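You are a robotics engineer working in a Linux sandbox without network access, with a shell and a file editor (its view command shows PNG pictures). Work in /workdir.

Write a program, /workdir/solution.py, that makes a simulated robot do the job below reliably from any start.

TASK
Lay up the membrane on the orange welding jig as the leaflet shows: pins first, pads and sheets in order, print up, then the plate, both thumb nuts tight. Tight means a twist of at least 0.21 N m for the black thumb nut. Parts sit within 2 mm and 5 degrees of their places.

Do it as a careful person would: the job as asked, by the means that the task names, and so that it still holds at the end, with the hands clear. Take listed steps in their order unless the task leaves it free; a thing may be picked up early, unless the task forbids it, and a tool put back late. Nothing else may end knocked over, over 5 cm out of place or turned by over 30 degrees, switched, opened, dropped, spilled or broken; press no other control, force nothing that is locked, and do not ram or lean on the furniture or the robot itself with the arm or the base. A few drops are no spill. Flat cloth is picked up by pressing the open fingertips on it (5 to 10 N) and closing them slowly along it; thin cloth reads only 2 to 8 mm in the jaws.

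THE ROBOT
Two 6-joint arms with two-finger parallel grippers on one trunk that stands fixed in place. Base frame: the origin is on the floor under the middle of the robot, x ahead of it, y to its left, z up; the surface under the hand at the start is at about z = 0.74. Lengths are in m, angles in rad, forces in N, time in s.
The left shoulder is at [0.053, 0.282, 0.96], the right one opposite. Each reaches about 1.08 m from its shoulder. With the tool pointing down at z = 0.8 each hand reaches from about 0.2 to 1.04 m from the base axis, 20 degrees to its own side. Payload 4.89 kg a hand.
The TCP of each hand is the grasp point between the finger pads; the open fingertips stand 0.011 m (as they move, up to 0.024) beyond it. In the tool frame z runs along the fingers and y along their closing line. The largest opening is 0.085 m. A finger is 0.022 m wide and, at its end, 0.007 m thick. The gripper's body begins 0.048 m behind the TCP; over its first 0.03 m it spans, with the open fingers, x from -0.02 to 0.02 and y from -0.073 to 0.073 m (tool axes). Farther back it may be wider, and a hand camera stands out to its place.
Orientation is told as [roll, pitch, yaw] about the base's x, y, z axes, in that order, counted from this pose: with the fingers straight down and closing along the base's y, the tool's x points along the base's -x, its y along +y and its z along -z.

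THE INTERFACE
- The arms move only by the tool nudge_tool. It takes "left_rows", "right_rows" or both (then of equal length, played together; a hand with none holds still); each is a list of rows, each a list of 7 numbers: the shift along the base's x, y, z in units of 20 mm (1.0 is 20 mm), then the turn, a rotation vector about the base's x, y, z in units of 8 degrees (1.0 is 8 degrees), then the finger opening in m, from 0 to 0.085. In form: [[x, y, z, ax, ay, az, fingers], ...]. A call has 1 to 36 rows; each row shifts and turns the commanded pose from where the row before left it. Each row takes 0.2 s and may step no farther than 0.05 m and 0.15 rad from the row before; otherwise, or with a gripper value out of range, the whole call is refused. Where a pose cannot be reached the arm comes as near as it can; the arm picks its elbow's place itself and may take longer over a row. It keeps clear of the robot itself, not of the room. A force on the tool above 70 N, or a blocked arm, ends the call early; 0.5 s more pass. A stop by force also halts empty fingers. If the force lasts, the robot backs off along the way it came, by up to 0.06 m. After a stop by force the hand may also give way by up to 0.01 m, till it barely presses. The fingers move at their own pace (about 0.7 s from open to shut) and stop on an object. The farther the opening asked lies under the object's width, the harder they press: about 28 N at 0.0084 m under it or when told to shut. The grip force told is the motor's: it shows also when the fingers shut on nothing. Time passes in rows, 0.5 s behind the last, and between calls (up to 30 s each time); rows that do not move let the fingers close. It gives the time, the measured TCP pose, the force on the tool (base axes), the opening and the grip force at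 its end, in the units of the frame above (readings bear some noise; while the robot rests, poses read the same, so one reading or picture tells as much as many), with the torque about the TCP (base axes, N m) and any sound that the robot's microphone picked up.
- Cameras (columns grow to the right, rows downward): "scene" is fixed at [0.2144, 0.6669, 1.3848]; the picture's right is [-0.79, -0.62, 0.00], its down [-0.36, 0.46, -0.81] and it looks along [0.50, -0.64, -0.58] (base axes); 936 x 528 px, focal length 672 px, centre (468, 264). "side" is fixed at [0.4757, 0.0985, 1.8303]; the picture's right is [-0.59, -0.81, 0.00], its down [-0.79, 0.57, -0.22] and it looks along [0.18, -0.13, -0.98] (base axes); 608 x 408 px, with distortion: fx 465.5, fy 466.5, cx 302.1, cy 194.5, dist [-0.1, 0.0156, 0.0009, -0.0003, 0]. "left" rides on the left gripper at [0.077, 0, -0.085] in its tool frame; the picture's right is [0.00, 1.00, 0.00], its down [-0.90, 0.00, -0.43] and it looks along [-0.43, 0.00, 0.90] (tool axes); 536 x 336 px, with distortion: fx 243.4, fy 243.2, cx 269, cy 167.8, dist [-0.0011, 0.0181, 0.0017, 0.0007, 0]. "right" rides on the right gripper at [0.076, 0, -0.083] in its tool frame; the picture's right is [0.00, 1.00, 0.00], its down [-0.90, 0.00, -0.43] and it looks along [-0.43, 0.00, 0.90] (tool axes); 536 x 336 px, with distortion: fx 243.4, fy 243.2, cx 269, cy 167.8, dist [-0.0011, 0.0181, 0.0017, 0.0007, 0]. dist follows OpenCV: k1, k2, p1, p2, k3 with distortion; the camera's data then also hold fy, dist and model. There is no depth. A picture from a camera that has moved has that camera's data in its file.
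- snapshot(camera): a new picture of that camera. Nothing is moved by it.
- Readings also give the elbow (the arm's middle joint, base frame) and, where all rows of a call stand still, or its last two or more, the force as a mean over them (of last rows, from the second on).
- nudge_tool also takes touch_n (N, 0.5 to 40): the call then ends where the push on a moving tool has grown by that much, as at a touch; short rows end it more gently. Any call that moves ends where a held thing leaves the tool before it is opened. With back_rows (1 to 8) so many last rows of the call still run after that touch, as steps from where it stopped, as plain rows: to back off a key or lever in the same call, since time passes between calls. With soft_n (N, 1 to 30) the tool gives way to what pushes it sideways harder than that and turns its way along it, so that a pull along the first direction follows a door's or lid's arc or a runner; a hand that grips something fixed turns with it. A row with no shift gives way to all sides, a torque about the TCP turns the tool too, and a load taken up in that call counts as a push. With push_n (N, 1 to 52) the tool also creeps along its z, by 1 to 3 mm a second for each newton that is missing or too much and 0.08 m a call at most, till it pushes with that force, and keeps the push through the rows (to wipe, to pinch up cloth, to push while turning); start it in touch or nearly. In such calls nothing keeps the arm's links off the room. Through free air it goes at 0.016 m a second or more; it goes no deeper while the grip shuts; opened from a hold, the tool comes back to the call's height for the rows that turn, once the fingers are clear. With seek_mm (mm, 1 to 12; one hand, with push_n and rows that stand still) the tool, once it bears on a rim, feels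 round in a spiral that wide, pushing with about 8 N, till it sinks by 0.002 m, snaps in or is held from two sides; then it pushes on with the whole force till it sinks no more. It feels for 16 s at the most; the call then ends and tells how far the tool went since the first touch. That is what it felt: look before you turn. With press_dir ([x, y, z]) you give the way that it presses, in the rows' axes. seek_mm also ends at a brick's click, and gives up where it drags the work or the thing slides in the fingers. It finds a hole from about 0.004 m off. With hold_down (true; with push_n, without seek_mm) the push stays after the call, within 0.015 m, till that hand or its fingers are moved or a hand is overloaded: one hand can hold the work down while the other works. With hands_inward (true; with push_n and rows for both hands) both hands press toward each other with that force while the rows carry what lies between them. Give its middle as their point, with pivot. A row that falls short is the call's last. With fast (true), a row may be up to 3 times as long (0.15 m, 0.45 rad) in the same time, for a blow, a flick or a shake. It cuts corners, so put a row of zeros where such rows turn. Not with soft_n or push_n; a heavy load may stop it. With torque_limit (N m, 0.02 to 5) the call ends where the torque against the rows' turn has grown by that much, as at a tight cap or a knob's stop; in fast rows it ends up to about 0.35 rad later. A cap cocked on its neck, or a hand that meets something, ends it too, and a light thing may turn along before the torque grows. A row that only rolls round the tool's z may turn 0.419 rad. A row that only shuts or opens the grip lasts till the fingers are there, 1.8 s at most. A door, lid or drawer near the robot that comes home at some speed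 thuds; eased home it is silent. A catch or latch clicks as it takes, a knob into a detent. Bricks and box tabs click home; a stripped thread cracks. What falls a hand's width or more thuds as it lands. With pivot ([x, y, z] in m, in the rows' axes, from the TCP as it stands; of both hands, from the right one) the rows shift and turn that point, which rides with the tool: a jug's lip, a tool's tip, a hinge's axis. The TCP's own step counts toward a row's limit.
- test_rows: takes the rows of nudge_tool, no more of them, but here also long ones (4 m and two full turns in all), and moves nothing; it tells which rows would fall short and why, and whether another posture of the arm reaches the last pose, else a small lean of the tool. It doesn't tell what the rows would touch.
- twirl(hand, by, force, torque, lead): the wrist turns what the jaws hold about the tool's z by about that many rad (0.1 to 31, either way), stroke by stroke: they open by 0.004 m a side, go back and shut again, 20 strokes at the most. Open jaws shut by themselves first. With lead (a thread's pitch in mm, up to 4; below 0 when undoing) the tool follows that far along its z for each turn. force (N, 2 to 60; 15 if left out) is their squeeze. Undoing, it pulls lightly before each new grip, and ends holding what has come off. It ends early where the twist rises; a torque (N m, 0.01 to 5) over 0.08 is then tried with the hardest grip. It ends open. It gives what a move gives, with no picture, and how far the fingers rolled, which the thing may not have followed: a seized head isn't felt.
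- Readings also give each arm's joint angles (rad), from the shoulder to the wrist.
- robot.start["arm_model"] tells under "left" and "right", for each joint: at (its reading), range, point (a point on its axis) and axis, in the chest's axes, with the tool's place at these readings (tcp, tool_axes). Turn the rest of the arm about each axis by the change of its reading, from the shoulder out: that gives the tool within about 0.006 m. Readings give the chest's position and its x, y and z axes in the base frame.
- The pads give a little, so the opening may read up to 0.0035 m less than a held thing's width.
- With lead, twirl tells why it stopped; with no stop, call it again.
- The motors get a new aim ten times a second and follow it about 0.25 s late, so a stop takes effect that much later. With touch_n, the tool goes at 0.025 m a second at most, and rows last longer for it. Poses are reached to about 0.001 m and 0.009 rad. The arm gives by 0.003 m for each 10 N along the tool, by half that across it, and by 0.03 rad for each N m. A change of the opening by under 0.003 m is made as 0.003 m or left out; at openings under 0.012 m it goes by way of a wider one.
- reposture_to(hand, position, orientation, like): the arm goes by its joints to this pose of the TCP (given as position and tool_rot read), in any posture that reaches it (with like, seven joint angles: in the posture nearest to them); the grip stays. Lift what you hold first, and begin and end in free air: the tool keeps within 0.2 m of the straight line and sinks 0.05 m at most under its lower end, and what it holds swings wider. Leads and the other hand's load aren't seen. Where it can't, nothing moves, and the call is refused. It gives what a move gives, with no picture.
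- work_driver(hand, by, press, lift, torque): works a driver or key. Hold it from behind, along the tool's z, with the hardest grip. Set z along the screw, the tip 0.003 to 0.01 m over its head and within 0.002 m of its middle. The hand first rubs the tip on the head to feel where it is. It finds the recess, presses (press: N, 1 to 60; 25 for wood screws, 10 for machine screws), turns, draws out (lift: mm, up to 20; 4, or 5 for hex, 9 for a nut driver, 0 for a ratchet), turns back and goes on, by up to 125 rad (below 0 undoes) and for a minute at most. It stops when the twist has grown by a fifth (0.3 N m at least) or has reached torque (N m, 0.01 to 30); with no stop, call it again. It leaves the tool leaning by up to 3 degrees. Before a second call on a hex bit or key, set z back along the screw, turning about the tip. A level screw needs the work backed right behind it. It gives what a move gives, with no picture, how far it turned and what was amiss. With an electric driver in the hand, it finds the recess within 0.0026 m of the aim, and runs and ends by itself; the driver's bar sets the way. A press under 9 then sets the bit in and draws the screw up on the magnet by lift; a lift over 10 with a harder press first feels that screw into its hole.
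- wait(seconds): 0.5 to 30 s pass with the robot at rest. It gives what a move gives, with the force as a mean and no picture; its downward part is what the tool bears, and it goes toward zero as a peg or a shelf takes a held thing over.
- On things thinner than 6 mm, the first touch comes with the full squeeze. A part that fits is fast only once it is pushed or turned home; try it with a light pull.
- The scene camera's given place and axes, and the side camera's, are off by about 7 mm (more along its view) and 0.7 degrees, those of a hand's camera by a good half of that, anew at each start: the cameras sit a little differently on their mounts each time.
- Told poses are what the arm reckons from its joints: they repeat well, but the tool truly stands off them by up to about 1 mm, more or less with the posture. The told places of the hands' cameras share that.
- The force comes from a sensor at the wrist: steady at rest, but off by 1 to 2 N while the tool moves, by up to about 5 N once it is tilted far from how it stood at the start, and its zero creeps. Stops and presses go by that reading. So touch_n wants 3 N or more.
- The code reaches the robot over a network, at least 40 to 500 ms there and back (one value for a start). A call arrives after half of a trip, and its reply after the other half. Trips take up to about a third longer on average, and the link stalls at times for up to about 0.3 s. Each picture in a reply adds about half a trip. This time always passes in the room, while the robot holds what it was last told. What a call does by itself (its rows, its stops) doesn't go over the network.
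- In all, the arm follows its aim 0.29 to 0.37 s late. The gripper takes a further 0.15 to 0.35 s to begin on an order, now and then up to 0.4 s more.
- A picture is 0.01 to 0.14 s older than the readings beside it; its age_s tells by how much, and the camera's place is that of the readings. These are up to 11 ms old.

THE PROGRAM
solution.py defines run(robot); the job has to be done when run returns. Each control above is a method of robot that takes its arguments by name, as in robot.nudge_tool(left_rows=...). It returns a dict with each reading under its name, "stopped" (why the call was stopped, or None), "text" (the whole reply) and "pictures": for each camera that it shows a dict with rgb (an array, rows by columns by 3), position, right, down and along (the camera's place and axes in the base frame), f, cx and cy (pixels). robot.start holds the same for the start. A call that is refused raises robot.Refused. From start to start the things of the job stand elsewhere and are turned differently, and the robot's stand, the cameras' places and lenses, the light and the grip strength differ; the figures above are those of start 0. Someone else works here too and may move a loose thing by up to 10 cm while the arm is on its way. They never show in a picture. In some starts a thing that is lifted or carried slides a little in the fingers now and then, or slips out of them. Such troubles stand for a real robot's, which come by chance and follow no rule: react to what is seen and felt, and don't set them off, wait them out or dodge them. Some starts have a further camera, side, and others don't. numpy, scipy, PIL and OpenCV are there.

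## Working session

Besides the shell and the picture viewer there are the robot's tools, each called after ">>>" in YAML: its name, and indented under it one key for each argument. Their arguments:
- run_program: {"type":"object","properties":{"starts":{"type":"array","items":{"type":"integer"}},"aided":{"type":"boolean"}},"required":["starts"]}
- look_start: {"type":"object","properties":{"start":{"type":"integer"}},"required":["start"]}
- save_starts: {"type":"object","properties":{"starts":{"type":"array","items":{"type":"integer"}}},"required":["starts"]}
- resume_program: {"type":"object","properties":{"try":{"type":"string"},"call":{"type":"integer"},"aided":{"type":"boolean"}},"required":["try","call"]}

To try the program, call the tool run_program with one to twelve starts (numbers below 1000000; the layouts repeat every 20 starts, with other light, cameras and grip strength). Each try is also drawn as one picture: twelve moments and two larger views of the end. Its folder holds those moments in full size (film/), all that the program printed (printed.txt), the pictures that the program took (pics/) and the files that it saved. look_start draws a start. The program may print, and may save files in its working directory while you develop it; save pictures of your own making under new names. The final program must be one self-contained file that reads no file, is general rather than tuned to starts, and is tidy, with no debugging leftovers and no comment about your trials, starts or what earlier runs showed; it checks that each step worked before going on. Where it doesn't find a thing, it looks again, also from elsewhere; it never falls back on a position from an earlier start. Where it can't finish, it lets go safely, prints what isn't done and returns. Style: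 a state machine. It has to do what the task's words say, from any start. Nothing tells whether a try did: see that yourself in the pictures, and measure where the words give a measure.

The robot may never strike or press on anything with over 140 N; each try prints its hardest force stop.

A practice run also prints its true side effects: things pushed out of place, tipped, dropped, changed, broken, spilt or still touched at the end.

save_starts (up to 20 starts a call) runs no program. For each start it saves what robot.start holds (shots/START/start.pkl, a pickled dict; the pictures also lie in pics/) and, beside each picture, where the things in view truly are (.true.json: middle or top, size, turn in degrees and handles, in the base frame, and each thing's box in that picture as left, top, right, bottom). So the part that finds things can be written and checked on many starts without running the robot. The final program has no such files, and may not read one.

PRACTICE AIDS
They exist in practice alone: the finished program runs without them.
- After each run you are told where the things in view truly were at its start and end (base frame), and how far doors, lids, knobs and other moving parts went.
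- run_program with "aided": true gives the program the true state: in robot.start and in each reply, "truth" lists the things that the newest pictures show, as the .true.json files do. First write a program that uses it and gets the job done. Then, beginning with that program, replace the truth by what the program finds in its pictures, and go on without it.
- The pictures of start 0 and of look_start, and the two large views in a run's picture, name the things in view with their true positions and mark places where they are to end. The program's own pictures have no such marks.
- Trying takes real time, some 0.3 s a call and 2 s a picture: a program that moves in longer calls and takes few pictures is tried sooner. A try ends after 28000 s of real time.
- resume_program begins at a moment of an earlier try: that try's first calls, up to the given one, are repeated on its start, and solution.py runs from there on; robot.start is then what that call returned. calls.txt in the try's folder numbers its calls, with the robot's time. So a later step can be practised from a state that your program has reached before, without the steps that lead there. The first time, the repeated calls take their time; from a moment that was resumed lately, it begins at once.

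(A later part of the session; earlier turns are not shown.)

View /workdir/tmp/y1.png

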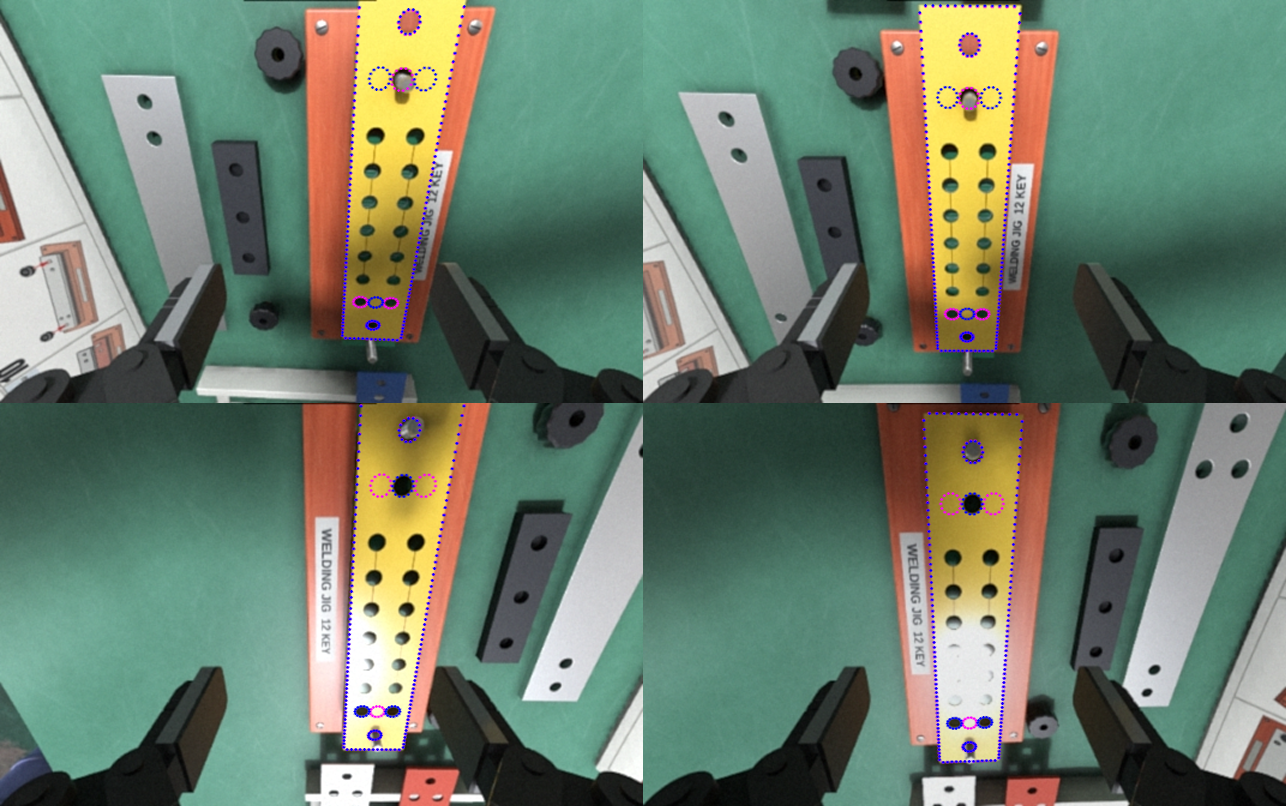

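```bash
cd /workdir; wc -l dev/src/*.py; cat dev/src/a_head.py dev/src/b_view.py
```

```text
  249 dev/src/a_head.py
   78 dev/src/b_view.py
  134 dev/src/c_fit.py
  449 dev/src/d_find.py
  165 dev/src/e_bench.py
  148 dev/src/f_arm.py
  251 dev/src/g_plan.py
  475 dev/src/h_job.py
 1949 total
"""Lay up the membrane stack on the welding jig.

A state machine (class Job) finds the jig, calibrates both hand cameras on it, surveys the
bench and then works through the leaflet: three pins, pad, green, yellow, white and blue
sheet, pad, plate and two thumb nuts.  Lengths are in m, angles in rad, forces in N.
"""
import re
from copy import copy
from dataclasses import dataclass, field, replace
from functools import lru_cache
from itertools import islice, product

import cv2
import numpy as np
from scipy import ndimage
from scipy.spatial.transform import Rotation

BENCH = 0.74                        # height of the bench as told; refined by touch

# The jig, in its own frame: origin on the bench under its middle, y along the bed.
BASE_SIZE = (0.110, 0.290, 0.012)
BED_SIZE = (0.044, 0.250, 0.028)
BUSHINGS = ((0.0, -0.082), (0.012, 0.082), (-0.012, 0.082))
STUDS = ((0.0, 0.108), (0.0, -0.108))
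STUD_SIZE = (0.008, 0.008, 0.059)
SCREWS = ((0.045, 0.135), (-0.045, 0.135), (0.045, -0.135), (-0.045, -0.135))
SCREW_RADIUS = 0.0037
LABEL = (-0.040, 0.0164, 0.121)     # its middle's x, its width and its length
PIN_SEAT = 0.016                    # height of a seated pin's foot

# The parts. Each has its origin in the middle of its underside and lies as it will on the jig.
SIZES = {'pin': (0.010, 0.010, 0.029), 'nut': (0.030, 0.030, 0.017),
         'pad': (0.050, 0.250, 0.003), 'plate': (0.050, 0.250, 0.008),
         'green': (0.050, 0.250, 0.001), 'yellow': (0.050, 0.250, 0.001),
         'white': (0.050, 0.250, 0.001), 'blue': (0.050, 0.250, 0.001)}
LEAFLET = ('pin', 'pin', 'pin', 'pad', 'green', 'yellow', 'white', 'blue', 'pad', 'plate', 'nut', 'nut')
SHEETS = ('green', 'yellow', 'blue', 'white')
LAYERS = ('pad', *SHEETS, 'plate')
PROFILES = {'pin': ((0.005, 0.0), (0.005, 0.0225), (0.0045, 0.025), (0.0027, 0.029)),      # radius and height
            'nut': ((0.009, 0.0), (0.0145, 0.005), (0.0145, 0.017))}
NUT_LEAN = 0.75                     # at which a nut rests on its boss and its rim
PIN_TIP_RADIUS, BORE_RADIUS = 0.003, 0.004
PIN_HOLE_RADIUS, STUD_HOLE_RADIUS = 0.0056, 0.0052

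# What else stands on the bench.
RACK_HEIGHT, RACK_BARS, RACK_OVERHANG = 0.028, (-0.075, 0.0, 0.075), 0.042
HOLDER_SIZE = (0.030, 0.126, 0.010)
BOARD_SIZE, BOARD_SLOPE = (0.330, 0.420, 0.004), 0.95       # the leaflet's sloping board

# Colours as log(red / green) and log(blue / green).
HUES = {'mat': (-0.42, -0.18), 'grey': (0.0, -0.02), 'jig': (0.60, -0.33), 'pad': (0.80, -0.20),
        'green': (-0.83, -0.30), 'yellow': (0.15, -0.94), 'blue': (-0.65, 0.55)}

UP = np.array([0.0, 0.0, 1.0])
FINGERS_DOWN = np.diag([-1.0, 1.0, -1.0])
WIDE_OPEN, FINGER_WIDTH = 0.085, 0.022
NEAREST_X = 0.20                    # a hand keeps this far in front of the trunk,
NEAREST_REACH = 0.24                # and this far out from its shoulder


class Trouble(Exception):
    """A step did not work."""


# ---------------------------------------------------------------- geometry

def turn(vector):
    return Rotation.from_rotvec(vector).as_matrix()


def turn_vector(matrix):
    return Rotation.from_matrix(matrix).as_rotvec()


def unit(vector):
    return vector / np.linalg.norm(vector, axis=-1, keepdims=True)


def wrap(angle, period=2 * np.pi):
    return (angle + period / 2) % period - period / 2


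class Pose:
    """A place p and axes R; calling it maps points from its own frame."""

    def __init__(self, p=(0, 0, 0), R=None):
        self.p = np.array(p, float)
        self.R = np.eye(3) if R is None else R

    @classmethod
    def flat(cls, x, y, z, yaw=0.0):
        return cls((x, y, z), turn(yaw * UP))

    def __call__(self, points):
        return np.asarray(points, float) @ self.R.T + self.p

    def __mul__(self, other):
        return Pose(self(other.p), self.R @ other.R)

    def inverse(self):
        return Pose(-self.R.T @ self.p, self.R.T)

    def shifted(self, shift):
        return Pose(self.p + shift, self.R)

    def nudged(self, step):
        """Shifted by step[:3] and turned by step[3:], both in its own axes."""
        return self * Pose(step[:3], turn(step[3:6]))

    def swung(self, vector, pivot):
        """Turned by a rotation vector about a point."""
        return Pose(pivot, turn(vector)) * self.shifted(-pivot)

    def tipped(self, angle):
        return self * Pose(R=turn((angle, 0, 0)))

    def toward(self, other, share):
        return Pose(self.p + share * (other.p - self.p), self.R @ turn(share * turn_vector(self.R.T @ other.R)))

    def near(self, other, distance, angle):
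        return np.linalg.norm(other.p - self.p) < distance and np.linalg.norm(turn_vector(self.R.T @ other.R)) < angle

    @property
    def yaw(self):
        return np.arctan2(-self.R[0, 1], self.R[1, 1])

    @property
    def tilt(self):
        return np.arccos(np.clip(self.R[2, 2], -1, 1))

    @property
    def hinge(self):
        """The yaw of a level frame that has this pose's z axis once it is tipped by the tilt."""
        return np.arctan2(self.R[0, 2], -self.R[1, 2])


def tool_axes(yaw, lean=(0.0, 0.0)):
    """Fingers down, turned by yaw, then leaned by a level rotation vector."""
    return turn([lean[0], lean[1], 0.0]) @ turn(yaw * UP) @ FINGERS_DOWN


def split_axes(R):
    """The inverse of tool_axes: [yaw, lean x, lean y]."""
    axis = np.cross(-UP, R[:, 2])
    sine = np.linalg.norm(axis)
    lean = axis * (np.arctan2(sine, -R[2, 2]) / sine) if sine > 1e-9 else np.zeros(3)
    return np.array([Pose(R=turn(-lean) @ R).yaw, lean[0], lean[1]])


def corners(x, y, z):
    return np.array([(a, b, c) for a in x for b in y for c in z], float)


def discs(*profile):
    """Points on level circles about the z axis, each given by its radius and its height."""
    angles = np.arange(16) * np.pi / 8
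    return np.array([(radius * np.cos(a), radius * np.sin(a), z) for radius, z in profile for a in angles])


@dataclass(eq=False)
class Box:
    """A box that stands on the origin of its pose: a part, or something to keep clear of."""
    kind: str
    pose: Pose
    size: tuple = None
    placed: bool = False

    def __post_init__(self):
        self.size = np.array(SIZES[self.kind] if self.size is None else self.size, float)

    @classmethod
    def about(cls, kind, middle):
        return cls(kind, middle * Pose((0, 0, -SIZES[kind][2] / 2)))

    @property
    def middle(self):
        return self.pose(self.size * UP / 2)

    @property
    def top(self):
        return self.corners()[:, 2].max()

    @property
    def upright(self):
        return self.pose.tilt < 0.1

    def corners(self, margin=0.0):
        x, y, z = self.size / (2, 2, 1) + margin
        return self.pose(corners((-x, x), (-y, y), (0.0, z)))

    def hull(self):
        """Points that span its shape."""
        return self.pose(discs((0, 0), *PROFILES[self.kind])) if self.kind in PROFILES else self.corners()

    def coincides(self, other):
        """Whether two parts can only be sightings of the same thing."""
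        if self.kind in LAYERS:
            alike = self.kind == other.kind or {self.kind, other.kind} == {'white', 'plate'}
            return alike and not other.placed and other.covers(self.middle)
        distance = np.linalg.norm((self.middle - other.middle) * (1, 1, self.kind != other.kind))
        return other.kind in PROFILES and distance < 0.42 * (self.size[0] + other.size[0])

    def covers(self, points, margin=0.0):
        """Whether points lie over it."""
        plan = self.pose.inverse()(np.asarray(points) * (1, 1, 0) + self.middle * UP)[..., :2]
        return np.all(abs(plan) < self.size[:2] / 2 + margin, -1)


def fingertip(opening):
    """How far the fingertips stand beyond the TCP."""
    return np.interp(opening, [0.01, 0.02, 0.03, 0.05, 0.066, 0.085],
                     [0.0243, 0.0241, 0.0237, 0.0211, 0.0172, 0.011])


@lru_cache
def hand_pieces(opening):
    """The gripper as convex pieces in the tool frame, each given by 8 corners."""
    tip, y = fingertip(opening), opening / 2

    def piece(near, far):
        return np.vstack([corners((-x, x), ys, (z,)) for x, ys, z in (near, far)])

    finger = [piece((0.011, (y, y + 0.007), tip), (0.011, (y, y + 0.008), tip - 0.038)),
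              piece((0.008, (y, y + 0.011), tip - 0.007), (0.008, (y, y + 0.018), tip - 0.036)),
              piece((0.015, (y + 0.002, y + 0.018), tip - 0.036),
                    (0.020, (0.6 * y, y + 0.036), tip - 0.062)),
              piece((0.020, (0.6 * y, y + 0.036), tip - 0.062), (0.020, (0.0, 0.070), -0.078))]
    palm = piece((0.020, (-0.03, 0.03), -0.048), (0.038, (-0.04, 0.04), -0.078))
    return np.array(finger + [p * (1, -1, 1) for p in finger] + [palm])


UPPER_HAND = np.array([corners((0.030, 0.100), (-0.030, 0.030), (-0.125, -0.066)),      # the camera
                       corners((-0.045, 0.045), (-0.050, 0.050), (-0.140, -0.078)),
                       corners((-0.060, 0.060), (-0.060, 0.060), (-0.300, -0.140))])


def hand_solids(tool, opening):
    return tool(np.vstack([hand_pieces(opening), UPPER_HAND]))


def gaps(solids, axes, boxes):
    """For each box, at least how far it is from convex solids whose edges run near these axes."""
    own = np.array([box.pose.R.T for box in boxes])
    crossed = np.cross(own[:, :, None], axes.T).reshape(-1, 9, 3)
    lines = unit(np.concatenate([own, np.broadcast_to(axes.T, own.shape), crossed + 1e-6 * UP], 1))
    middle = np.einsum('blk,bk->bl', lines, [box.middle for box in boxes])
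    half = np.einsum('blk,bk->bl', abs(lines @ own.transpose(0, 2, 1)), [box.size / 2 for box in boxes])
    along = (solids @ lines.reshape(-1, 3).T).reshape(*solids.shape[:2], *middle.shape) - middle
    return (np.maximum(along.min(1), -along.max(1)) - half).max(2).min(0)


# ---------------------------------------------------------------- pictures

class View:
    """A picture from a hand camera, with the correction of that camera's mounting."""

    def __init__(self, picture, tool, opening, mounting):
        self.rgb = picture['rgb'].astype(np.float32)
        u, _, vt = np.linalg.svd(np.array([picture[k] for k in ('right', 'down', 'along')]).T)
        self.told = Pose(picture['position'], u @ vt)
        self.focal = np.array([picture['f'], picture.get('fy', picture['f'])])
        self.centre = np.array([picture['cx'], picture['cy']])
        self.dist = np.array(picture.get('dist', np.zeros(5)), float)
        self.tool, self.opening = tool, opening
        self.remount(mounting)

    def remount(self, mounting):
        self.camera = self.told.nudged(mounting)
        self.clear = np.zeros(self.rgb.shape[:2], np.float32)
        self.clear[3:-1, 1:-1] = 1
        for piece in hand_pieces(self.opening):
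            self.cover(self.clear, self.tool(piece))
        self.clear = cv2.erode(self.clear, np.ones((5, 5), np.uint8))

    def nudged(self, change):
        other = copy(self)
        other.camera = self.camera.nudged(change)
        return other

    def without(self, boxes):
        """The same view, blind wherever one of the boxes shows."""
        other = copy(self)
        other.clear = self.clear.copy()
        for box in boxes:
            self.cover(other.clear, box.corners(0.001))
        return other

    def project(self, points):
        q = (np.asarray(points, float) - self.camera.p) @ self.camera.R
        depth = np.maximum(q[..., 2], 1e-3)
        x, y = np.clip(q[..., 0] / depth, -9, 9), np.clip(q[..., 1] / depth, -9, 9)
        r2 = np.minimum(x * x + y * y, 2.0)
        k1, k2, p1, p2, k3 = self.dist
        gain = 1 + r2 * (k1 + r2 * (k2 + r2 * k3))
        return self.centre + self.focal * np.stack(
            [x * gain + 2 * p1 * x * y + p2 * (r2 + 2 * x * x),
             y * gain + 2 * p2 * x * y + p1 * (r2 + 2 * y * y)], -1)

    def pixel_size(self, point):
        return np.linalg.norm(point - self.camera.p) / self.focal[0]

    def faces(self, points, slant=1.6):
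        """Whether it looks down on points steeply enough."""
        sight = points - self.camera.p
        return np.hypot(sight[..., 0], sight[..., 1]) < -slant * sight[..., 2]

    def colours(self, points):
        """The colours of those of a two-dimensional array of points that are in view."""
        pixels = self.project(points)
        return self.sample(self.rgb, pixels)[self.sample(self.clear, pixels) > 0.99]

    def shows(self, point):
        return self.faces(point, 1.2) and len(self.colours([[point]])) > 0

    def cover(self, mask, points):
        """Strike a convex solid, as far as it is in front of the camera, out of a mask."""
        between = (points + np.linspace(0, 1, 12)[:, None, None, None] * (points[:, None] - points)).reshape(-1, 3)
        q = (between - self.camera.p) @ self.camera.R
        between = between[np.hypot(q[:, 0], q[:, 1]) < 4 * q[:, 2]]
        if len(between):
            cv2.fillConvexPoly(mask, cv2.convexHull(np.round(self.project(between)).astype(np.int32)), 0)

    @staticmethod
    def sample(image, pixels):
        """Values of an image at a two-dimensional array of pixel places."""
        pixels = pixels.astype(np.float32)
        return cv2.remap(image, pixels[..., 0], pixels[..., 1], cv2.INTER_LINEAR)
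```

```bash
cd /workdir; cat dev/src/c_fit.py
```

```text
# ---------------------------------------------------------------- fitting outlines to pictures
# An outline is an array of rows [point, tangent]; seen from above, its inside lies on the left.

def ring(x, y, z, radius, count=14):
    angle = np.arange(count) * 2 * np.pi / count
    c, s, zero = np.cos(angle), np.sin(angle), np.zeros(count)
    return np.stack([x + radius * c, y + radius * s, z + zero, -s, c, zero], -1)


def rectangle(x, y, z, width, length, step=0.004):
    rows = []
    for tx, ty in ((0, 1), (-1, 0), (0, -1), (1, 0)):
        half = (length if ty else width) / 2 - 0.003
        for along in np.linspace(-half, half, int(2 * half / step) + 2):
            rows.append([x + ty * width / 2 + tx * along, y - tx * length / 2 + ty * along, z, tx, ty, 0])
    return np.array(rows)


def hole(outline):
    return outline * (1, 1, 1, -1, -1, -1)


def sharp_edges(outline, eye, depth):
    """Those top edges of a solid that show no side face, of this depth, to the eye."""
    sight = eye - outline[:, :3]
    return outline[depth * np.sum(sight * np.cross(outline[:, 3:], UP), 1) < 0.0004 * sight[:, 2]]


def trace(view, away, outline, pose, reach):
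    """Look for an edge within reach pixels of each point of an outline.

    The image away grows across the edge; with three channels, it is about zero inside.
    """
    at = view.project(pose(outline[:, :3]))
    along = unit(view.project(pose(outline[:, :3] + 1e-4 * outline[:, 3:])) - at + 1e-9)
    out = along[:, ::-1] * (-1, 1)
    steps = np.arange(-reach - 2, reach + 2.1, 0.5)
    lines = at[:, None] + steps[:, None] * out[:, None]
    profile = sum(view.sample(away, lines + k * along[:, None]) for k in (-1, 0, 1)) / 3
    rise = ndimage.gaussian_filter1d(profile, 1.5, axis=1, order=1, mode='nearest')
    if away.ndim == 3:
        beyond = np.minimum(np.arange(len(steps)) + 4, len(steps) - 1)
        rise = np.sum(rise * unit(profile[:, beyond] + 1e-3), -1)
    nearness = (abs(steps) <= reach) / (1 + 0.5 * (steps / reach) ** 2)
    best = np.clip(np.argmax(rise * nearness, 1), 1, len(steps) - 2)
    before, peak, after = (rise[np.arange(len(best)), best + k] for k in (-1, 0, 1))
    offset = steps[best] + np.clip((before - after) / np.minimum(before + after - 2 * peak, -1e-9), -2, 2) / 4
    seen = view.sample(view.clear, lines).min(1) > 0.99
    strength = np.where(seen & (peak > 0.9 * np.maximum(before, after)), np.clip(peak / 4 - 0.2, 0, 1), 0)
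    return at + offset[:, None] * out, out, strength, seen


@dataclass
class Fit:
    pose: Pose
    mounting: np.ndarray        # what the cameras have to be nudged by
    share: float                # how much of the outline in view lies on an edge
    count: int                  # how many of its points do


def fit_outline(sights, pose, spread, mounting_spread=(0,) * 6, reaches=(5, 3, 2, 2), bleed=0.05):
    """Fit a pose to sights: each is a view, an image as trace takes it, and an outline.

    The spreads tell how far the pose (in its own axes) and the cameras may be off, and bleed by
    how many pixels all edges may seem grown or shrunk.
    """
    spread = np.r_[spread, mounting_spread, bleed]
    free = np.flatnonzero(spread)
    change = np.zeros(13)

    def misses(change):
        moved = pose.nudged(change[:6])
        return change[12] + np.concatenate([
            np.sum((view.nudged(change[6:12]).project(moved(outline[:, :3])) - place) * out, 1)
            for (view, _, outline), (place, out, _, _) in zip(sights, edges)])

    for reach in reaches:
        edges = [trace(view.nudged(change[6:12]), away, outline, pose.nudged(change[:6]), reach)
                 for view, away, outline in sights]
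        strength = np.concatenate([edge[2] for edge in edges])
        start, miss = change.copy(), misses(change)
        slopes = np.array([(misses(change + 1e-3 * spread * np.eye(13)[k]) - miss) * 1e3 for k in free])
        for scale in reach * np.array([1, 0.7, 0.5, 0.35, 0.3, 0.3]):
            left = miss + (change - start)[free] / spread[free] @ slopes
            weighted = slopes * strength / (1 + (left / scale) ** 2) ** 2
            pull = weighted @ left + change[free] / spread[free]
            change[free] -= np.linalg.solve(weighted @ slopes.T + np.eye(len(free)), pull) * spread[free]
    good = int(np.sum((abs(misses(change)) < 0.8) & (strength > 0.2)))
    seen = sum(edge[3].sum() for edge in edges)
    return Fit(pose.nudged(change[:6]), change[6:12], good / max(seen, 1), good)


# ---------------------------------------------------------------- fitting silhouettes to pictures

COMPASS = discs((1.0, 0.0))[:, :2] @ turn(0.05 * UP)[:2, :2]


def contrast(view, evidence, solids, band):
    """For each convex solid, from -1 to 1: the evidence in a band inside its silhouette, less that outside."""
    pixels = view.project(solids)
    hull = np.take_along_axis(pixels, np.argmax(pixels @ COMPASS.T, 1)[..., None], 1)
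    edge = np.roll(hull, -1, 1) - hull
    length = np.linalg.norm(edge, axis=-1)
    inward = unit(edge[..., ::-1] * (-1, 1) + 1e-9) * band / view.pixel_size(solids[0].mean(0))
    along = hull[:, :, None] + edge[:, :, None] * ((np.arange(9) + 0.5) / 9)[:, None]
    depth = inward[:, :, None] * np.tile([0.25, 0.6, 1.0], 3)[:, None]
    inside, outside = (view.sample(evidence, places.reshape(len(solids), -1, 2)).reshape(*length.shape, -1).mean(-1)
                       for places in (along + depth, along - depth))
    return np.sum((inside - outside) * length, 1) / (2 * length.sum(1) + 1e-6)


def fit_silhouettes(clues, part, spread, count=160):
    """The best score and pose of a part that a random search finds, within a spread about its middle.

    Each clue is a view, an image of evidence, points that span a solid in the part's frame, and a band.
    """
    middle = Pose(part.middle, part.pose.R)
    half = part.size * UP / 2
    clues = [(view, evidence * view.clear, points - half, band) for view, evidence, points, band in clues]

    def scores(steps):
        axes, places = middle.R @ turn(steps[:, 3:]), middle(steps[:, None, :3])
        return sum(contrast(view, evidence, points @ axes.transpose(0, 2, 1) + places, band)
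                   for view, evidence, points, band in clues) / len({clue[0] for clue in clues})

    random = np.random.default_rng(0)
    mean, covariance = np.zeros(6), np.diag(np.square(spread))
    for _ in range(9):
        steps = np.vstack([mean, random.multivariate_normal(mean, covariance, count)])
        best = steps[np.argsort(-scores(steps))[:count // 8]]
        mean, covariance = best.mean(0), 0.7 * np.cov(best.T) + 0.3 * covariance
    return scores(mean[None])[0], middle.nudged(mean) * Pose(-half)
```

```bash
cd /workdir; cat dev/src/d_find.py
```

```text
# ---------------------------------------------------------------- evidence in pictures, from -1 (no) to 1 (yes)

def hue(rgb):
    log = np.log(rgb + 4)
    return log[..., ::2] - log[..., 1:2]


def hue_distances(rgb):
    red, blue = np.moveaxis(hue(rgb), -1, 0)
    return {name: np.hypot(red - known[0], blue - known[1]) for name, known in HUES.items()}


def colour_evidence(rgb, name):
    """Whether the hue is nearer to this one than to any other; the two reds count as one."""
    distance = hue_distances(rgb)
    own = np.min([distance.pop(key) for key in (('jig', 'pad') if name in ('jig', 'pad') else (name,))], 0)
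    return np.clip((np.min(list(distance.values()), 0) - own) / 0.2, -1, 1)


def light_evidence(rgb):
    return np.minimum(colour_evidence(rgb, 'grey'), np.clip((rgb[..., 0] - 80) / 20, -1, 1))


def dark_evidence(rgb):
    return np.minimum(colour_evidence(rgb, 'grey'), np.clip((135 - rgb[..., 0]) / 30, -1, 1))


def layer_evidence(rgb, kind, near_jig=False):
    if kind in ('white', 'plate'):
        return light_evidence(rgb)
    evidence = colour_evidence(rgb, kind)
    if kind == 'green':     # in glare its hue comes close to the mat's
        return np.maximum(evidence, np.clip((rgb[..., 1] - rgb[..., 0] - 65) / 15, -1, 1))
    if kind == 'pad' and near_jig:
        distance = hue_distances(rgb)
        return np.clip((distance['jig'] - distance['pad']) / 0.1, -1, evidence)
    return evidence


def brass_evidence(rgb):
    """Any yellow: brass is pale where it mirrors a lamp."""
    red, blue = np.moveaxis(hue(rgb), -1, 0)
    return np.clip(np.minimum(-0.42 - blue, 0.33 - abs(red - 0.15)) / 0.12, -1, 1)


def nut_evidence(rgb):
    return np.maximum(dark_evidence(rgb), brass_evidence(rgb))


def blanked(rgb, seen):
    """The picture, with the mat's hue wherever it is blind."""
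    mat = np.exp(np.float32([HUES['mat'][0], 0, HUES['mat'][1]])) * np.median(rgb[seen, 1])
    return np.where(seen[..., None], rgb, mat)


def stands_out(image, size):
    """By how much things less than size pixels wide exceed their surroundings."""
    return cv2.morphologyEx(image, cv2.MORPH_TOPHAT, cv2.getStructuringElement(cv2.MORPH_ELLIPSE, (int(size) | 1,) * 2))


def steel_evidence(rgb, pixel_size):
    """Something slender that is greyer and paler than what it lies on."""
    grey = -hue_distances(rgb)['grey']
    greyer, *paler = (stands_out(image, 0.02 / pixel_size) for image in (grey, *np.log([rgb[..., 0] + 6, rgb[..., 2] + 6])))
    paler = np.max(paler, 0)
    evidence = np.maximum(np.minimum(greyer / 0.12 - 2, paler / 0.1 - 1), paler / 0.25 - 2)
    return np.clip(np.minimum(evidence, (grey + 0.38) / 0.08), -1, 1)


def bore_evidence(rgb, pixel_size):
    return np.clip(3 * stands_out(-np.log(rgb.mean(-1) + 6), 0.018 / pixel_size) - 1, -1, 1)


# ---------------------------------------------------------------- searching for patterns

def within(x, y, width, length):
    return (abs(x) < width / 2) & (abs(y) < length / 2)


def framed(x, y, width, length, margin):
    """A pattern that asks for evidence inside a rectangle and for none around it."""
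    return 2.0 * within(x, y, width, length) - within(x, y, width + 2 * margin, length + 2 * margin)


def ringed(x, y, radius, inner, outer):
    """A pattern that asks for evidence inside a circle and for none in a ring around it."""
    distance = np.hypot(x, y)
    return 1.0 * (distance < radius) - ((inner < distance) & (distance < outer))


def degrees(*arguments):
    return np.radians(np.arange(*arguments))


class Chart:
    """A grid over an area (middle and half sides) on which views are merged and searched."""

    def __init__(self, area, z, cell):
        self.cell = cell
        axes = [middle + np.arange(-half, half, cell) for middle, half in zip(*area)]
        self.points = np.stack(np.meshgrid(*axes, [z], indexing='ij'), -1)[:, :, 0]

    def inside(self, box):
        covered = np.zeros(self.points.shape[:2], np.uint8)
        cells = (box.corners() - self.points[0, 0])[:, 1::-1] / self.cell
        return cv2.fillConvexPoly(covered, cv2.convexHull(np.round(cells).astype(np.int32)), 1) > 0

    def merge(self, views, measure):
        """The mean of measure(rgb) over the views, near ones first, and how many see each cell."""
        total, weights, count = np.zeros((3, *self.points.shape[:2]), np.float32)
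        for view in views:
            near = view.faces(self.points)
            for part in ndimage.find_objects(near.astype(int)):
                pixels = view.project(self.points[part])
                seen = near[part] & (view.sample(view.clear, pixels) > 0.99)
                if seen.any():
                    weight = seen / np.sum((self.points[part] - view.camera.p) ** 2, -1) ** 2
                    total[part] += weight * measure(blanked(view.sample(view.rgb, pixels), seen))
                    weights[part] += weight
                    count[part] += seen
        return total / np.maximum(weights, 1e-6), count

    def search(self, evidence, pattern, size, yaws, least, allowed=True):
        """Poses at which the evidence matches pattern(x, y), the best first, each with its score."""
        steps = np.arange(-int(size / self.cell), int(size / self.cell) + 1) * self.cell
        x, y = np.meshgrid(steps, steps, indexing='ij')
        best, angle = np.zeros((2, *evidence.shape), np.float32)
        for yaw in yaws:
            c, s = np.cos(yaw), np.sin(yaw)
            kernel = pattern(c * x + s * y, c * y - s * x).astype(np.float32)
            for side in (kernel > 0, kernel < 0):
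                kernel[side] /= 2 * abs(kernel[side].sum())
            score = cv2.filter2D(evidence, -1, kernel, borderType=cv2.BORDER_CONSTANT) * allowed
            angle[score > best] = yaw
            best = np.maximum(best, score)
        while best.max() > least:
            cell = np.unravel_index(np.argmax(best), best.shape)
            yield Pose.flat(*self.points[cell], angle[cell]), best[cell]
            best[np.linalg.norm(self.points[..., :2] - self.points[cell][:2], axis=-1) < min(size, 0.04)] = 0


# ---------------------------------------------------------------- the fixed things

def find_jig(views, area, bench):
    def pattern(x, y):
        return framed(x, y, *BASE_SIZE[:2], 0.016) - 4.0 * within(x - LABEL[0], y, *LABEL[1:])

    chart = Chart(area, bench + BASE_SIZE[2], 0.003)
    evidence, _ = chart.merge(views, lambda rgb: colour_evidence(rgb, 'jig'))
    for pose, _ in chart.search(evidence, pattern, 0.18, degrees(-180, 180, 4), 0.5):
        return pose.shifted(-BASE_SIZE[2] * UP)
    return None


def fit_jig(views, pose):
    """The jig's pose together with the mounting of the camera that took the views."""
    top = BASE_SIZE[2]
    marks = [hole(rectangle(LABEL[0], 0, top, *LABEL[1:]))]
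    marks += [hole(ring(x, y, top + 0.0005, SCREW_RADIUS, 10)) for x, y in SCREWS]
    edges = rectangle(0, 0, top, *BASE_SIZE[:2])
    sights = [(view, view.rgb[..., 1] - view.rgb[..., 0],
               np.vstack([sharp_edges(edges, pose.inverse()(view.camera.p), top), *marks])) for view in views]
    return fit_outline(sights, pose, (0.01, 0.01, 0, 0, 0, 0.05), (0.004,) * 3 + (0.01,) * 3,
                       reaches=(20, 14, 8, 4, 2, 2))


def find_holder(views, area, bench):
    def pattern(x, y):
        return framed(x, y, *HOLDER_SIZE[:2], 0.008)

    chart = Chart(area, bench + HOLDER_SIZE[2], 0.0015)
    evidence, _ = chart.merge(views, dark_evidence)
    for pose, _ in chart.search(evidence, pattern, 0.08, degrees(-90, 90, 2), 0.5):
        return [Box('holder', pose.shifted(-HOLDER_SIZE[2] * UP), HOLDER_SIZE)]
    return []


def find_leaflet(views, area, bench):
    """The leaflet's board, found by its foot, with its stand and the wall behind it."""
    width = BOARD_SIZE[1]

    def pattern(x, y):
        ends = within(x - 0.004, abs(y) - width / 2 - 0.015, 0.016, 0.030)
        return 1.0 * within(x - 0.006, y, 0.012, width) - within(x + 0.005, y, 0.010, width) - 4.0 * ends

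    chart = Chart(area, bench + 0.002, 0.002)
    evidence, _ = chart.merge(views, light_evidence)
    for foot, _ in chart.search(evidence, pattern, 0.25, degrees(-30, 30, 0.75), 0.55):
        slope = foot * Pose(R=turn((0, -BOARD_SLOPE, 0)))
        return [Box('leaflet', slope * Pose((BOARD_SIZE[0] / 2, 0, -BOARD_SIZE[2])), BOARD_SIZE),
                Box('leaflet', foot * Pose((0.145, 0, 0)), (0.10, width, 0.13)),
                Box('wall', Pose(foot.p + (0.26, 0, 0)), (0.10, 2.0, 1.0))]
    return []


# ---------------------------------------------------------------- fitting the parts

def layer_outline(kind):
    width, length, top = SIZES[kind]
    holes = [ring(x, y, top, PIN_HOLE_RADIUS) for x, y in BUSHINGS]
    holes += [ring(x, y, top, STUD_HOLE_RADIUS) for x, y in STUDS]
    return np.vstack([rectangle(0, 0, top, width, length), hole(np.vstack(holes))])


def fit_layer(views, kind, pose, spread, reaches):
    """Fit a sheet, a pad or the plate by where its own colour ends."""
    top = SIZES[kind][2]
    plain = pose([[(x, y, top) for x in (-0.018, -0.012, 0.012, 0.018) for y in np.arange(-0.12, 0.121, 0.005)
                   if kind in ('pad', 'plate') or abs(y) > 0.09]])
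    sights = []
    for view in views:
        own = view.colours(plain)
        if len(own) > 8:
            outline = sharp_edges(layer_outline(kind), pose.inverse()(view.camera.p), top)
            sights.append((view, view.rgb - np.median(own, 0), outline))
    return fit_outline(sights, pose, spread, reaches=reaches, bleed=0.3) if sights else Fit(pose, None, 0.0, 0)


def lengthwise(pose, step):
    """The pose, slid along its length either way: a layer's long edges fit at each of these."""
    return [pose * Pose((0, y, 0)) for y in np.arange(-0.054, 0.055, step)]


def fit_held_layer(view, kind, grip):
    """Fit a layer in the jaws, which may have slid or tipped from where the grip had it."""
    def merit(fit):
        change = grip * view.tool.inverse() * fit.pose
        return fit.count - 100 * change.tilt - 700 * min(np.linalg.norm(change.p), 0.012)

    def best(guesses):
        spread = (0.001, 0.002, 0.002, 0.025, 0.01, 0.01)
        return max((fit_layer([view], kind, guess, spread, (4, 2, 2)) for guess in guesses), key=merit)

    tools = [view.tool.nudged((slide, 0, sink, 0, tip, 0))
             for tip, slide, sink in product(np.linspace(-0.3, 0.3, 13), (-0.004, 0.0, 0.004), (-0.004, 0.0, 0.004))]
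    for holds in ([grip.inverse()], lengthwise(grip.inverse(), 0.018)):
        fit = best(lengthwise(best(tool * hold for tool, hold in product(tools, holds)).pose, 0.003))
        if fit.share > 0.62:
            break
    return fit


def fit_resting_layer(views, part):
    """Fit a layer near a pose, either way round."""
    spread = (0.004, 0.004, 0.004, 0.01, 0.002 if part.pose.tilt < 0.02 else 0.05, 0.04)

    def best(guesses):
        return max((fit_layer(views, part.kind, guess * Pose.flat(0, 0, 0, end), spread, (8, 5, 3, 2, 2))
                    for guess, end in product(guesses, (0, np.pi))), key=lambda fit: fit.count)

    fit = best([part.pose])
    return best(lengthwise(fit.pose, 0.009)) if 0.3 < fit.share < 0.7 else fit


def shows_on_top(view, kind, under, pose):
    """Whether the plain ends of a layer at this pose have its colour rather than that of the one under it."""
    colours = view.colours(pose([corners((-0.018, -0.012, 0.012, 0.018), (-0.12, -0.1, 0.1, 0.12), (0,))]))
    out_of_glare = colours[np.argsort(colours.min(1))[:8]]
    distance = hue_distances(out_of_glare)
    own, other = (distance.get(name, distance['grey']) for name in (kind, under))
    return np.sum(own < other) > max(3, 0.7 * len(own))


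def fit_nut(views, pose, spread):
    """Fit an upright nut by its rim and its dark bore."""
    radius, height = PROFILES['nut'][-1]
    top = pose([discs((0.6 * radius, height))])
    sights = []
    for view in views:
        rim = sharp_edges(ring(0, 0, height, radius, 36), pose.inverse()(view.camera.p), 0.003)
        own = np.median(view.sample(view.rgb, view.project(top)), 1)
        sights += [(view, (view.rgb - own) * 150 / (own.mean() + 20), rim),
                   (view, 60 * np.log(view.rgb.mean(-1) + 6), ring(0, 0, height, BORE_RADIUS))]
    return fit_outline(sights, pose, spread, bleed=0.2)


def wrong_way_up(views, pose):
    """From 0 to 1: how much the face that a nut turns to the views is brass instead of black, or the reverse."""
    wrong = []
    for view in views:
        facing = unit(view.camera.p - pose.p) @ pose.R[:, 2]
        face = view.project(pose([discs((0.0065, SIZES['nut'][2] * (facing > 0)))]))
        wrong.append(abs(facing) * np.mean(facing * brass_evidence(view.sample(view.rgb, face)) > 0))
    return np.mean(wrong)


def fit_tipped_nut(views, part):
    """Scores and poses of a nut, from each way that it can rest, by its knob, its boss and its bore."""
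    boss, _, (_, height) = PROFILES['nut']
    clues = []
    for view in views:
        bore = bore_evidence(view.rgb, view.pixel_size(part.middle))
        clues += [(view, nut_evidence(view.rgb), discs(*PROFILES['nut']), 0.005),
                  (view, 0.6 * brass_evidence(view.rgb), discs(boss), 0.003),
                  (view, 0.4 * bore, discs((BORE_RADIUS, height)), 0.003),
                  (view, 0.2 * bore, discs((BORE_RADIUS, 0.0)), 0.003)]
    rests = [(0, 0, 0.03), (np.pi, 0, 0.03), *product((NUT_LEAN, np.pi / 2), degrees(0, 360, 90), (0.3,))]
    for tilt, yaw, wobble in rests:
        guess = Box.about('nut', Pose.flat(*part.middle, yaw).tipped(tilt))
        score, pose = fit_silhouettes(clues, guess, (0.003, 0.003, 0.003, wobble, wobble, 0), 100)
        yield score - wrong_way_up(views, pose), pose


def fit_pin(views, pose):
    """The score and pose of a standing pin, by the flat of its tip: that is greyer or paler than all around it."""
    tip = ring(0, 0, SIZES['pin'][2], PIN_TIP_RADIUS)

    def colours(scale):
        points = pose(tip[None, :, :3] * (scale, scale, 1))
        return np.vstack([view.sample(view.rgb, view.project(points)) for view in views])

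    for reach in (4, 2):
        sights = [(view, view.rgb - own.mean(0), tip) for view, own in zip(views, colours(0.3))]
        fit = fit_outline(sights, pose, (0.002, 0.002, 0.003, 0, 0, 0), reaches=(reach, 2), bleed=0.2)
        pose = fit.pose
    own, around = (np.log(rgb.min(-1) + 6) - hue_distances(rgb)['grey'] for rgb in (colours(0.6), colours(1.5)))
    return fit.share * np.clip(np.median(own - around) / 0.25, 0, 1), pose


def fit_lying_pin(views, part):
    """Scores and poses of a lying pin, with its tip at either end."""
    shape = discs(*PROFILES['pin'])
    clues = [(view, steel_evidence(blanked(view.rgb, view.clear > 0), view.pixel_size(part.middle)), shape, 0.002)
             for view in views]
    for end in (0, np.pi):
        guess = Box.about('pin', Pose(part.middle, turn(end * UP) @ part.pose.R))
        yield fit_silhouettes(clues, guess, (0.002, 0.002, 0.002, 0.06, 0.06, 0))


def refit(views, part):
    """Scores, from 0 to about 1, and poses at which the views show a part near its own pose."""
    if part.kind in LAYERS:
        fit = fit_resting_layer(views, part)
        return [(fit.share * (fit.count > 40 and abs(fit.pose.p[2] - part.pose.p[2]) < 0.008), fit.pose)]
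    views = [view for view in views if view.shows(part.middle)]
    if not views:
        return [(0.0, part.pose)]
    if part.kind == 'pin' and part.pose.tilt < 0.6:
        return [fit_pin(views, part.pose.shifted(shift)) for shift in corners(*[(0, -0.003, 0.003)] * 2, (0,))]
    if part.upright and wrong_way_up(views, part.pose) < 0.3:
        fit = fit_nut(views, part.pose, (0.003, 0.003, 0.002, 0, 0, 0))
        return [(fit.share, fit.pose)]
    return list((fit_lying_pin if part.kind == 'pin' else fit_tipped_nut)(views, part))


# ---------------------------------------------------------------- looking for the parts

class Scan:
    """Guesses, each a score and a Box, at parts that rest on the bench, the racks or the holder."""
    tip_heights = (0.030,)

    def __init__(self, bench, views, area, kind):
        self.bench, self.views, self.area, self.kind = bench, views, area, kind

    def guesses(self):
        return {'pin': self.pins, 'nut': self.nuts}.get(self.kind, self.layers)()

    def evidence(self, chart, measure, hidden):
        hidden = self.bench.boxes() if hidden is None else hidden
        return chart.merge([view.without(hidden) for view in self.views], measure)

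    def peaks(self, height, cell, measure, pattern, size, yaws=(0.0,), hidden=None, most=5):
        """The places where a pattern shows best at a height, other than on known things (or just on these)."""
        chart = Chart(self.area, self.bench.height + height, cell)
        evidence, count = self.evidence(chart, measure, hidden)
        return islice(chart.search(evidence, pattern, size, yaws, 0.3, count > 1), most)

    def layers(self):
        kind = self.kind
        width, length, thickness = SIZES[kind]

        def pattern(x, y):
            holes = sum(np.hypot(x - a, y - b) < 0.005 for a, b in BUSHINGS + STUDS)
            printed = within(x, y, width - 0.008, 0.145) & (kind not in ('pad', 'plate'))
            return framed(x, y, width, length, 0.008) - 4.0 * holes - printed

        top = thickness + (0.0 if kind == 'plate' else RACK_HEIGHT)
        for pose, score in self.peaks(top, 0.002, lambda rgb: layer_evidence(rgb, kind), pattern, 0.14,
                                      degrees(-180, 180, 4), self.bench.boxes('rack'), 3):
            yield score, Box(kind, pose.shifted(-thickness * UP))

    def nut_peaks(self, height):
        return self.peaks(height, 0.0015, nut_evidence, lambda x, y: ringed(x, y, 0.012, 0.018, 0.026), 0.03, most=3)

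    def nuts(self):
        height = SIZES['nut'][2]
        for pose, score in self.nut_peaks(height):
            yield score, Box('nut', pose.shifted(-height * UP))

    def pins(self):
        """A standing pin mirrors its surroundings and shows only its tip; a lying one shows whole."""
        width, _, length = SIZES['pin']

        def steel(rgb):
            return steel_evidence(rgb, 0.001)

        def tip(x, y):
            return ringed(x, y, PIN_TIP_RADIUS, 0.006, 0.010)

        def body(x, y):
            around = 1.0 * within(x, y, width + 0.012, length + 0.013) - within(x, y, width + 0.004, length + 0.005)
            return within(x, y, width - 0.003, length - 0.003) - around

        hidden = self.bench.boxes('holder', 'jig', 'plate', 'pin')
        for height in self.tip_heights:
            for pose, score in self.peaks(height, 0.001, steel, tip, 0.012, hidden=hidden):
                yield score, Box('pin', pose.shifted(-length * UP))
        for pose, score in self.peaks(width / 2, 0.001, steel, body, 0.024, degrees(0, 180, 10), most=3):
            yield score + 0.2, Box.about('pin', pose.tipped(np.pi / 2))


class FallScan(Scan):
    """Guesses at parts that have fallen, onto anything and any way up: they are new since the first views."""
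    tip_heights = (0.020, 0.029)

    def evidence(self, chart, measure, hidden):
        if self.kind not in LAYERS:     # heights count from whatever lies on the bench
            rises = [chart.inside(box) * (box.top - self.bench.height) for box in self.bench.supports()]
            chart.points[..., 2] += np.max(rises, 0)
        gone = [part for part in self.bench.first_parts if part.kind == self.kind]
        then, seen = chart.merge([view.without(gone) for view in self.bench.first_views], measure)
        now, count = super().evidence(chart, measure, hidden or self.bench.of_kind('rack') * (self.kind == 'pin'))
        return np.clip(now - cv2.dilate(np.where(seen, then, np.float32(-1)), None) - 1, -1, 1), count

    def layers(self):
        kind = self.kind
        width, length, thickness = SIZES[kind]
        face = corners((-width / 2, width / 2), (-length / 2, length / 2), (thickness,))

        def measure(rgb):
            return layer_evidence(rgb, kind, near_jig=True)

        views = [view.without(self.bench.of_kind(kind)) for view in self.views]
        for height in (0.01, 0.035, 0.06):
            for pose, score in self.peaks(height, 0.003, measure, lambda x, y: framed(x, y, width, length, 0.012),
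                                          0.15, degrees(-90, 90, 4), most=2):
                sights = [(view, measure(view.rgb)) for view in views if view.faces(pose.p)]
                for band, spread in ((0.012, (0.008, 0.012, 0.012, 0.1, 0.3, 0.05)),
                                     (0.004, (0.002, 0.003, 0.003, 0.02, 0.1, 0.01))):
                    _, pose = fit_silhouettes([(*sight, face, band) for sight in sights], Box(kind, pose), spread)
                yield score, Box(kind, pose)

    def nuts(self):
        for pose, score in self.nut_peaks(0.011):
            yield score, Box.about('nut', pose.tipped(NUT_LEAN))
        for seat, rise in product(self.bench.seats('nut'), (0.001, 0.005, 0.009)):
            yield 0.5, Box('nut', self.bench.jig * Pose(seat + rise * UP))
```

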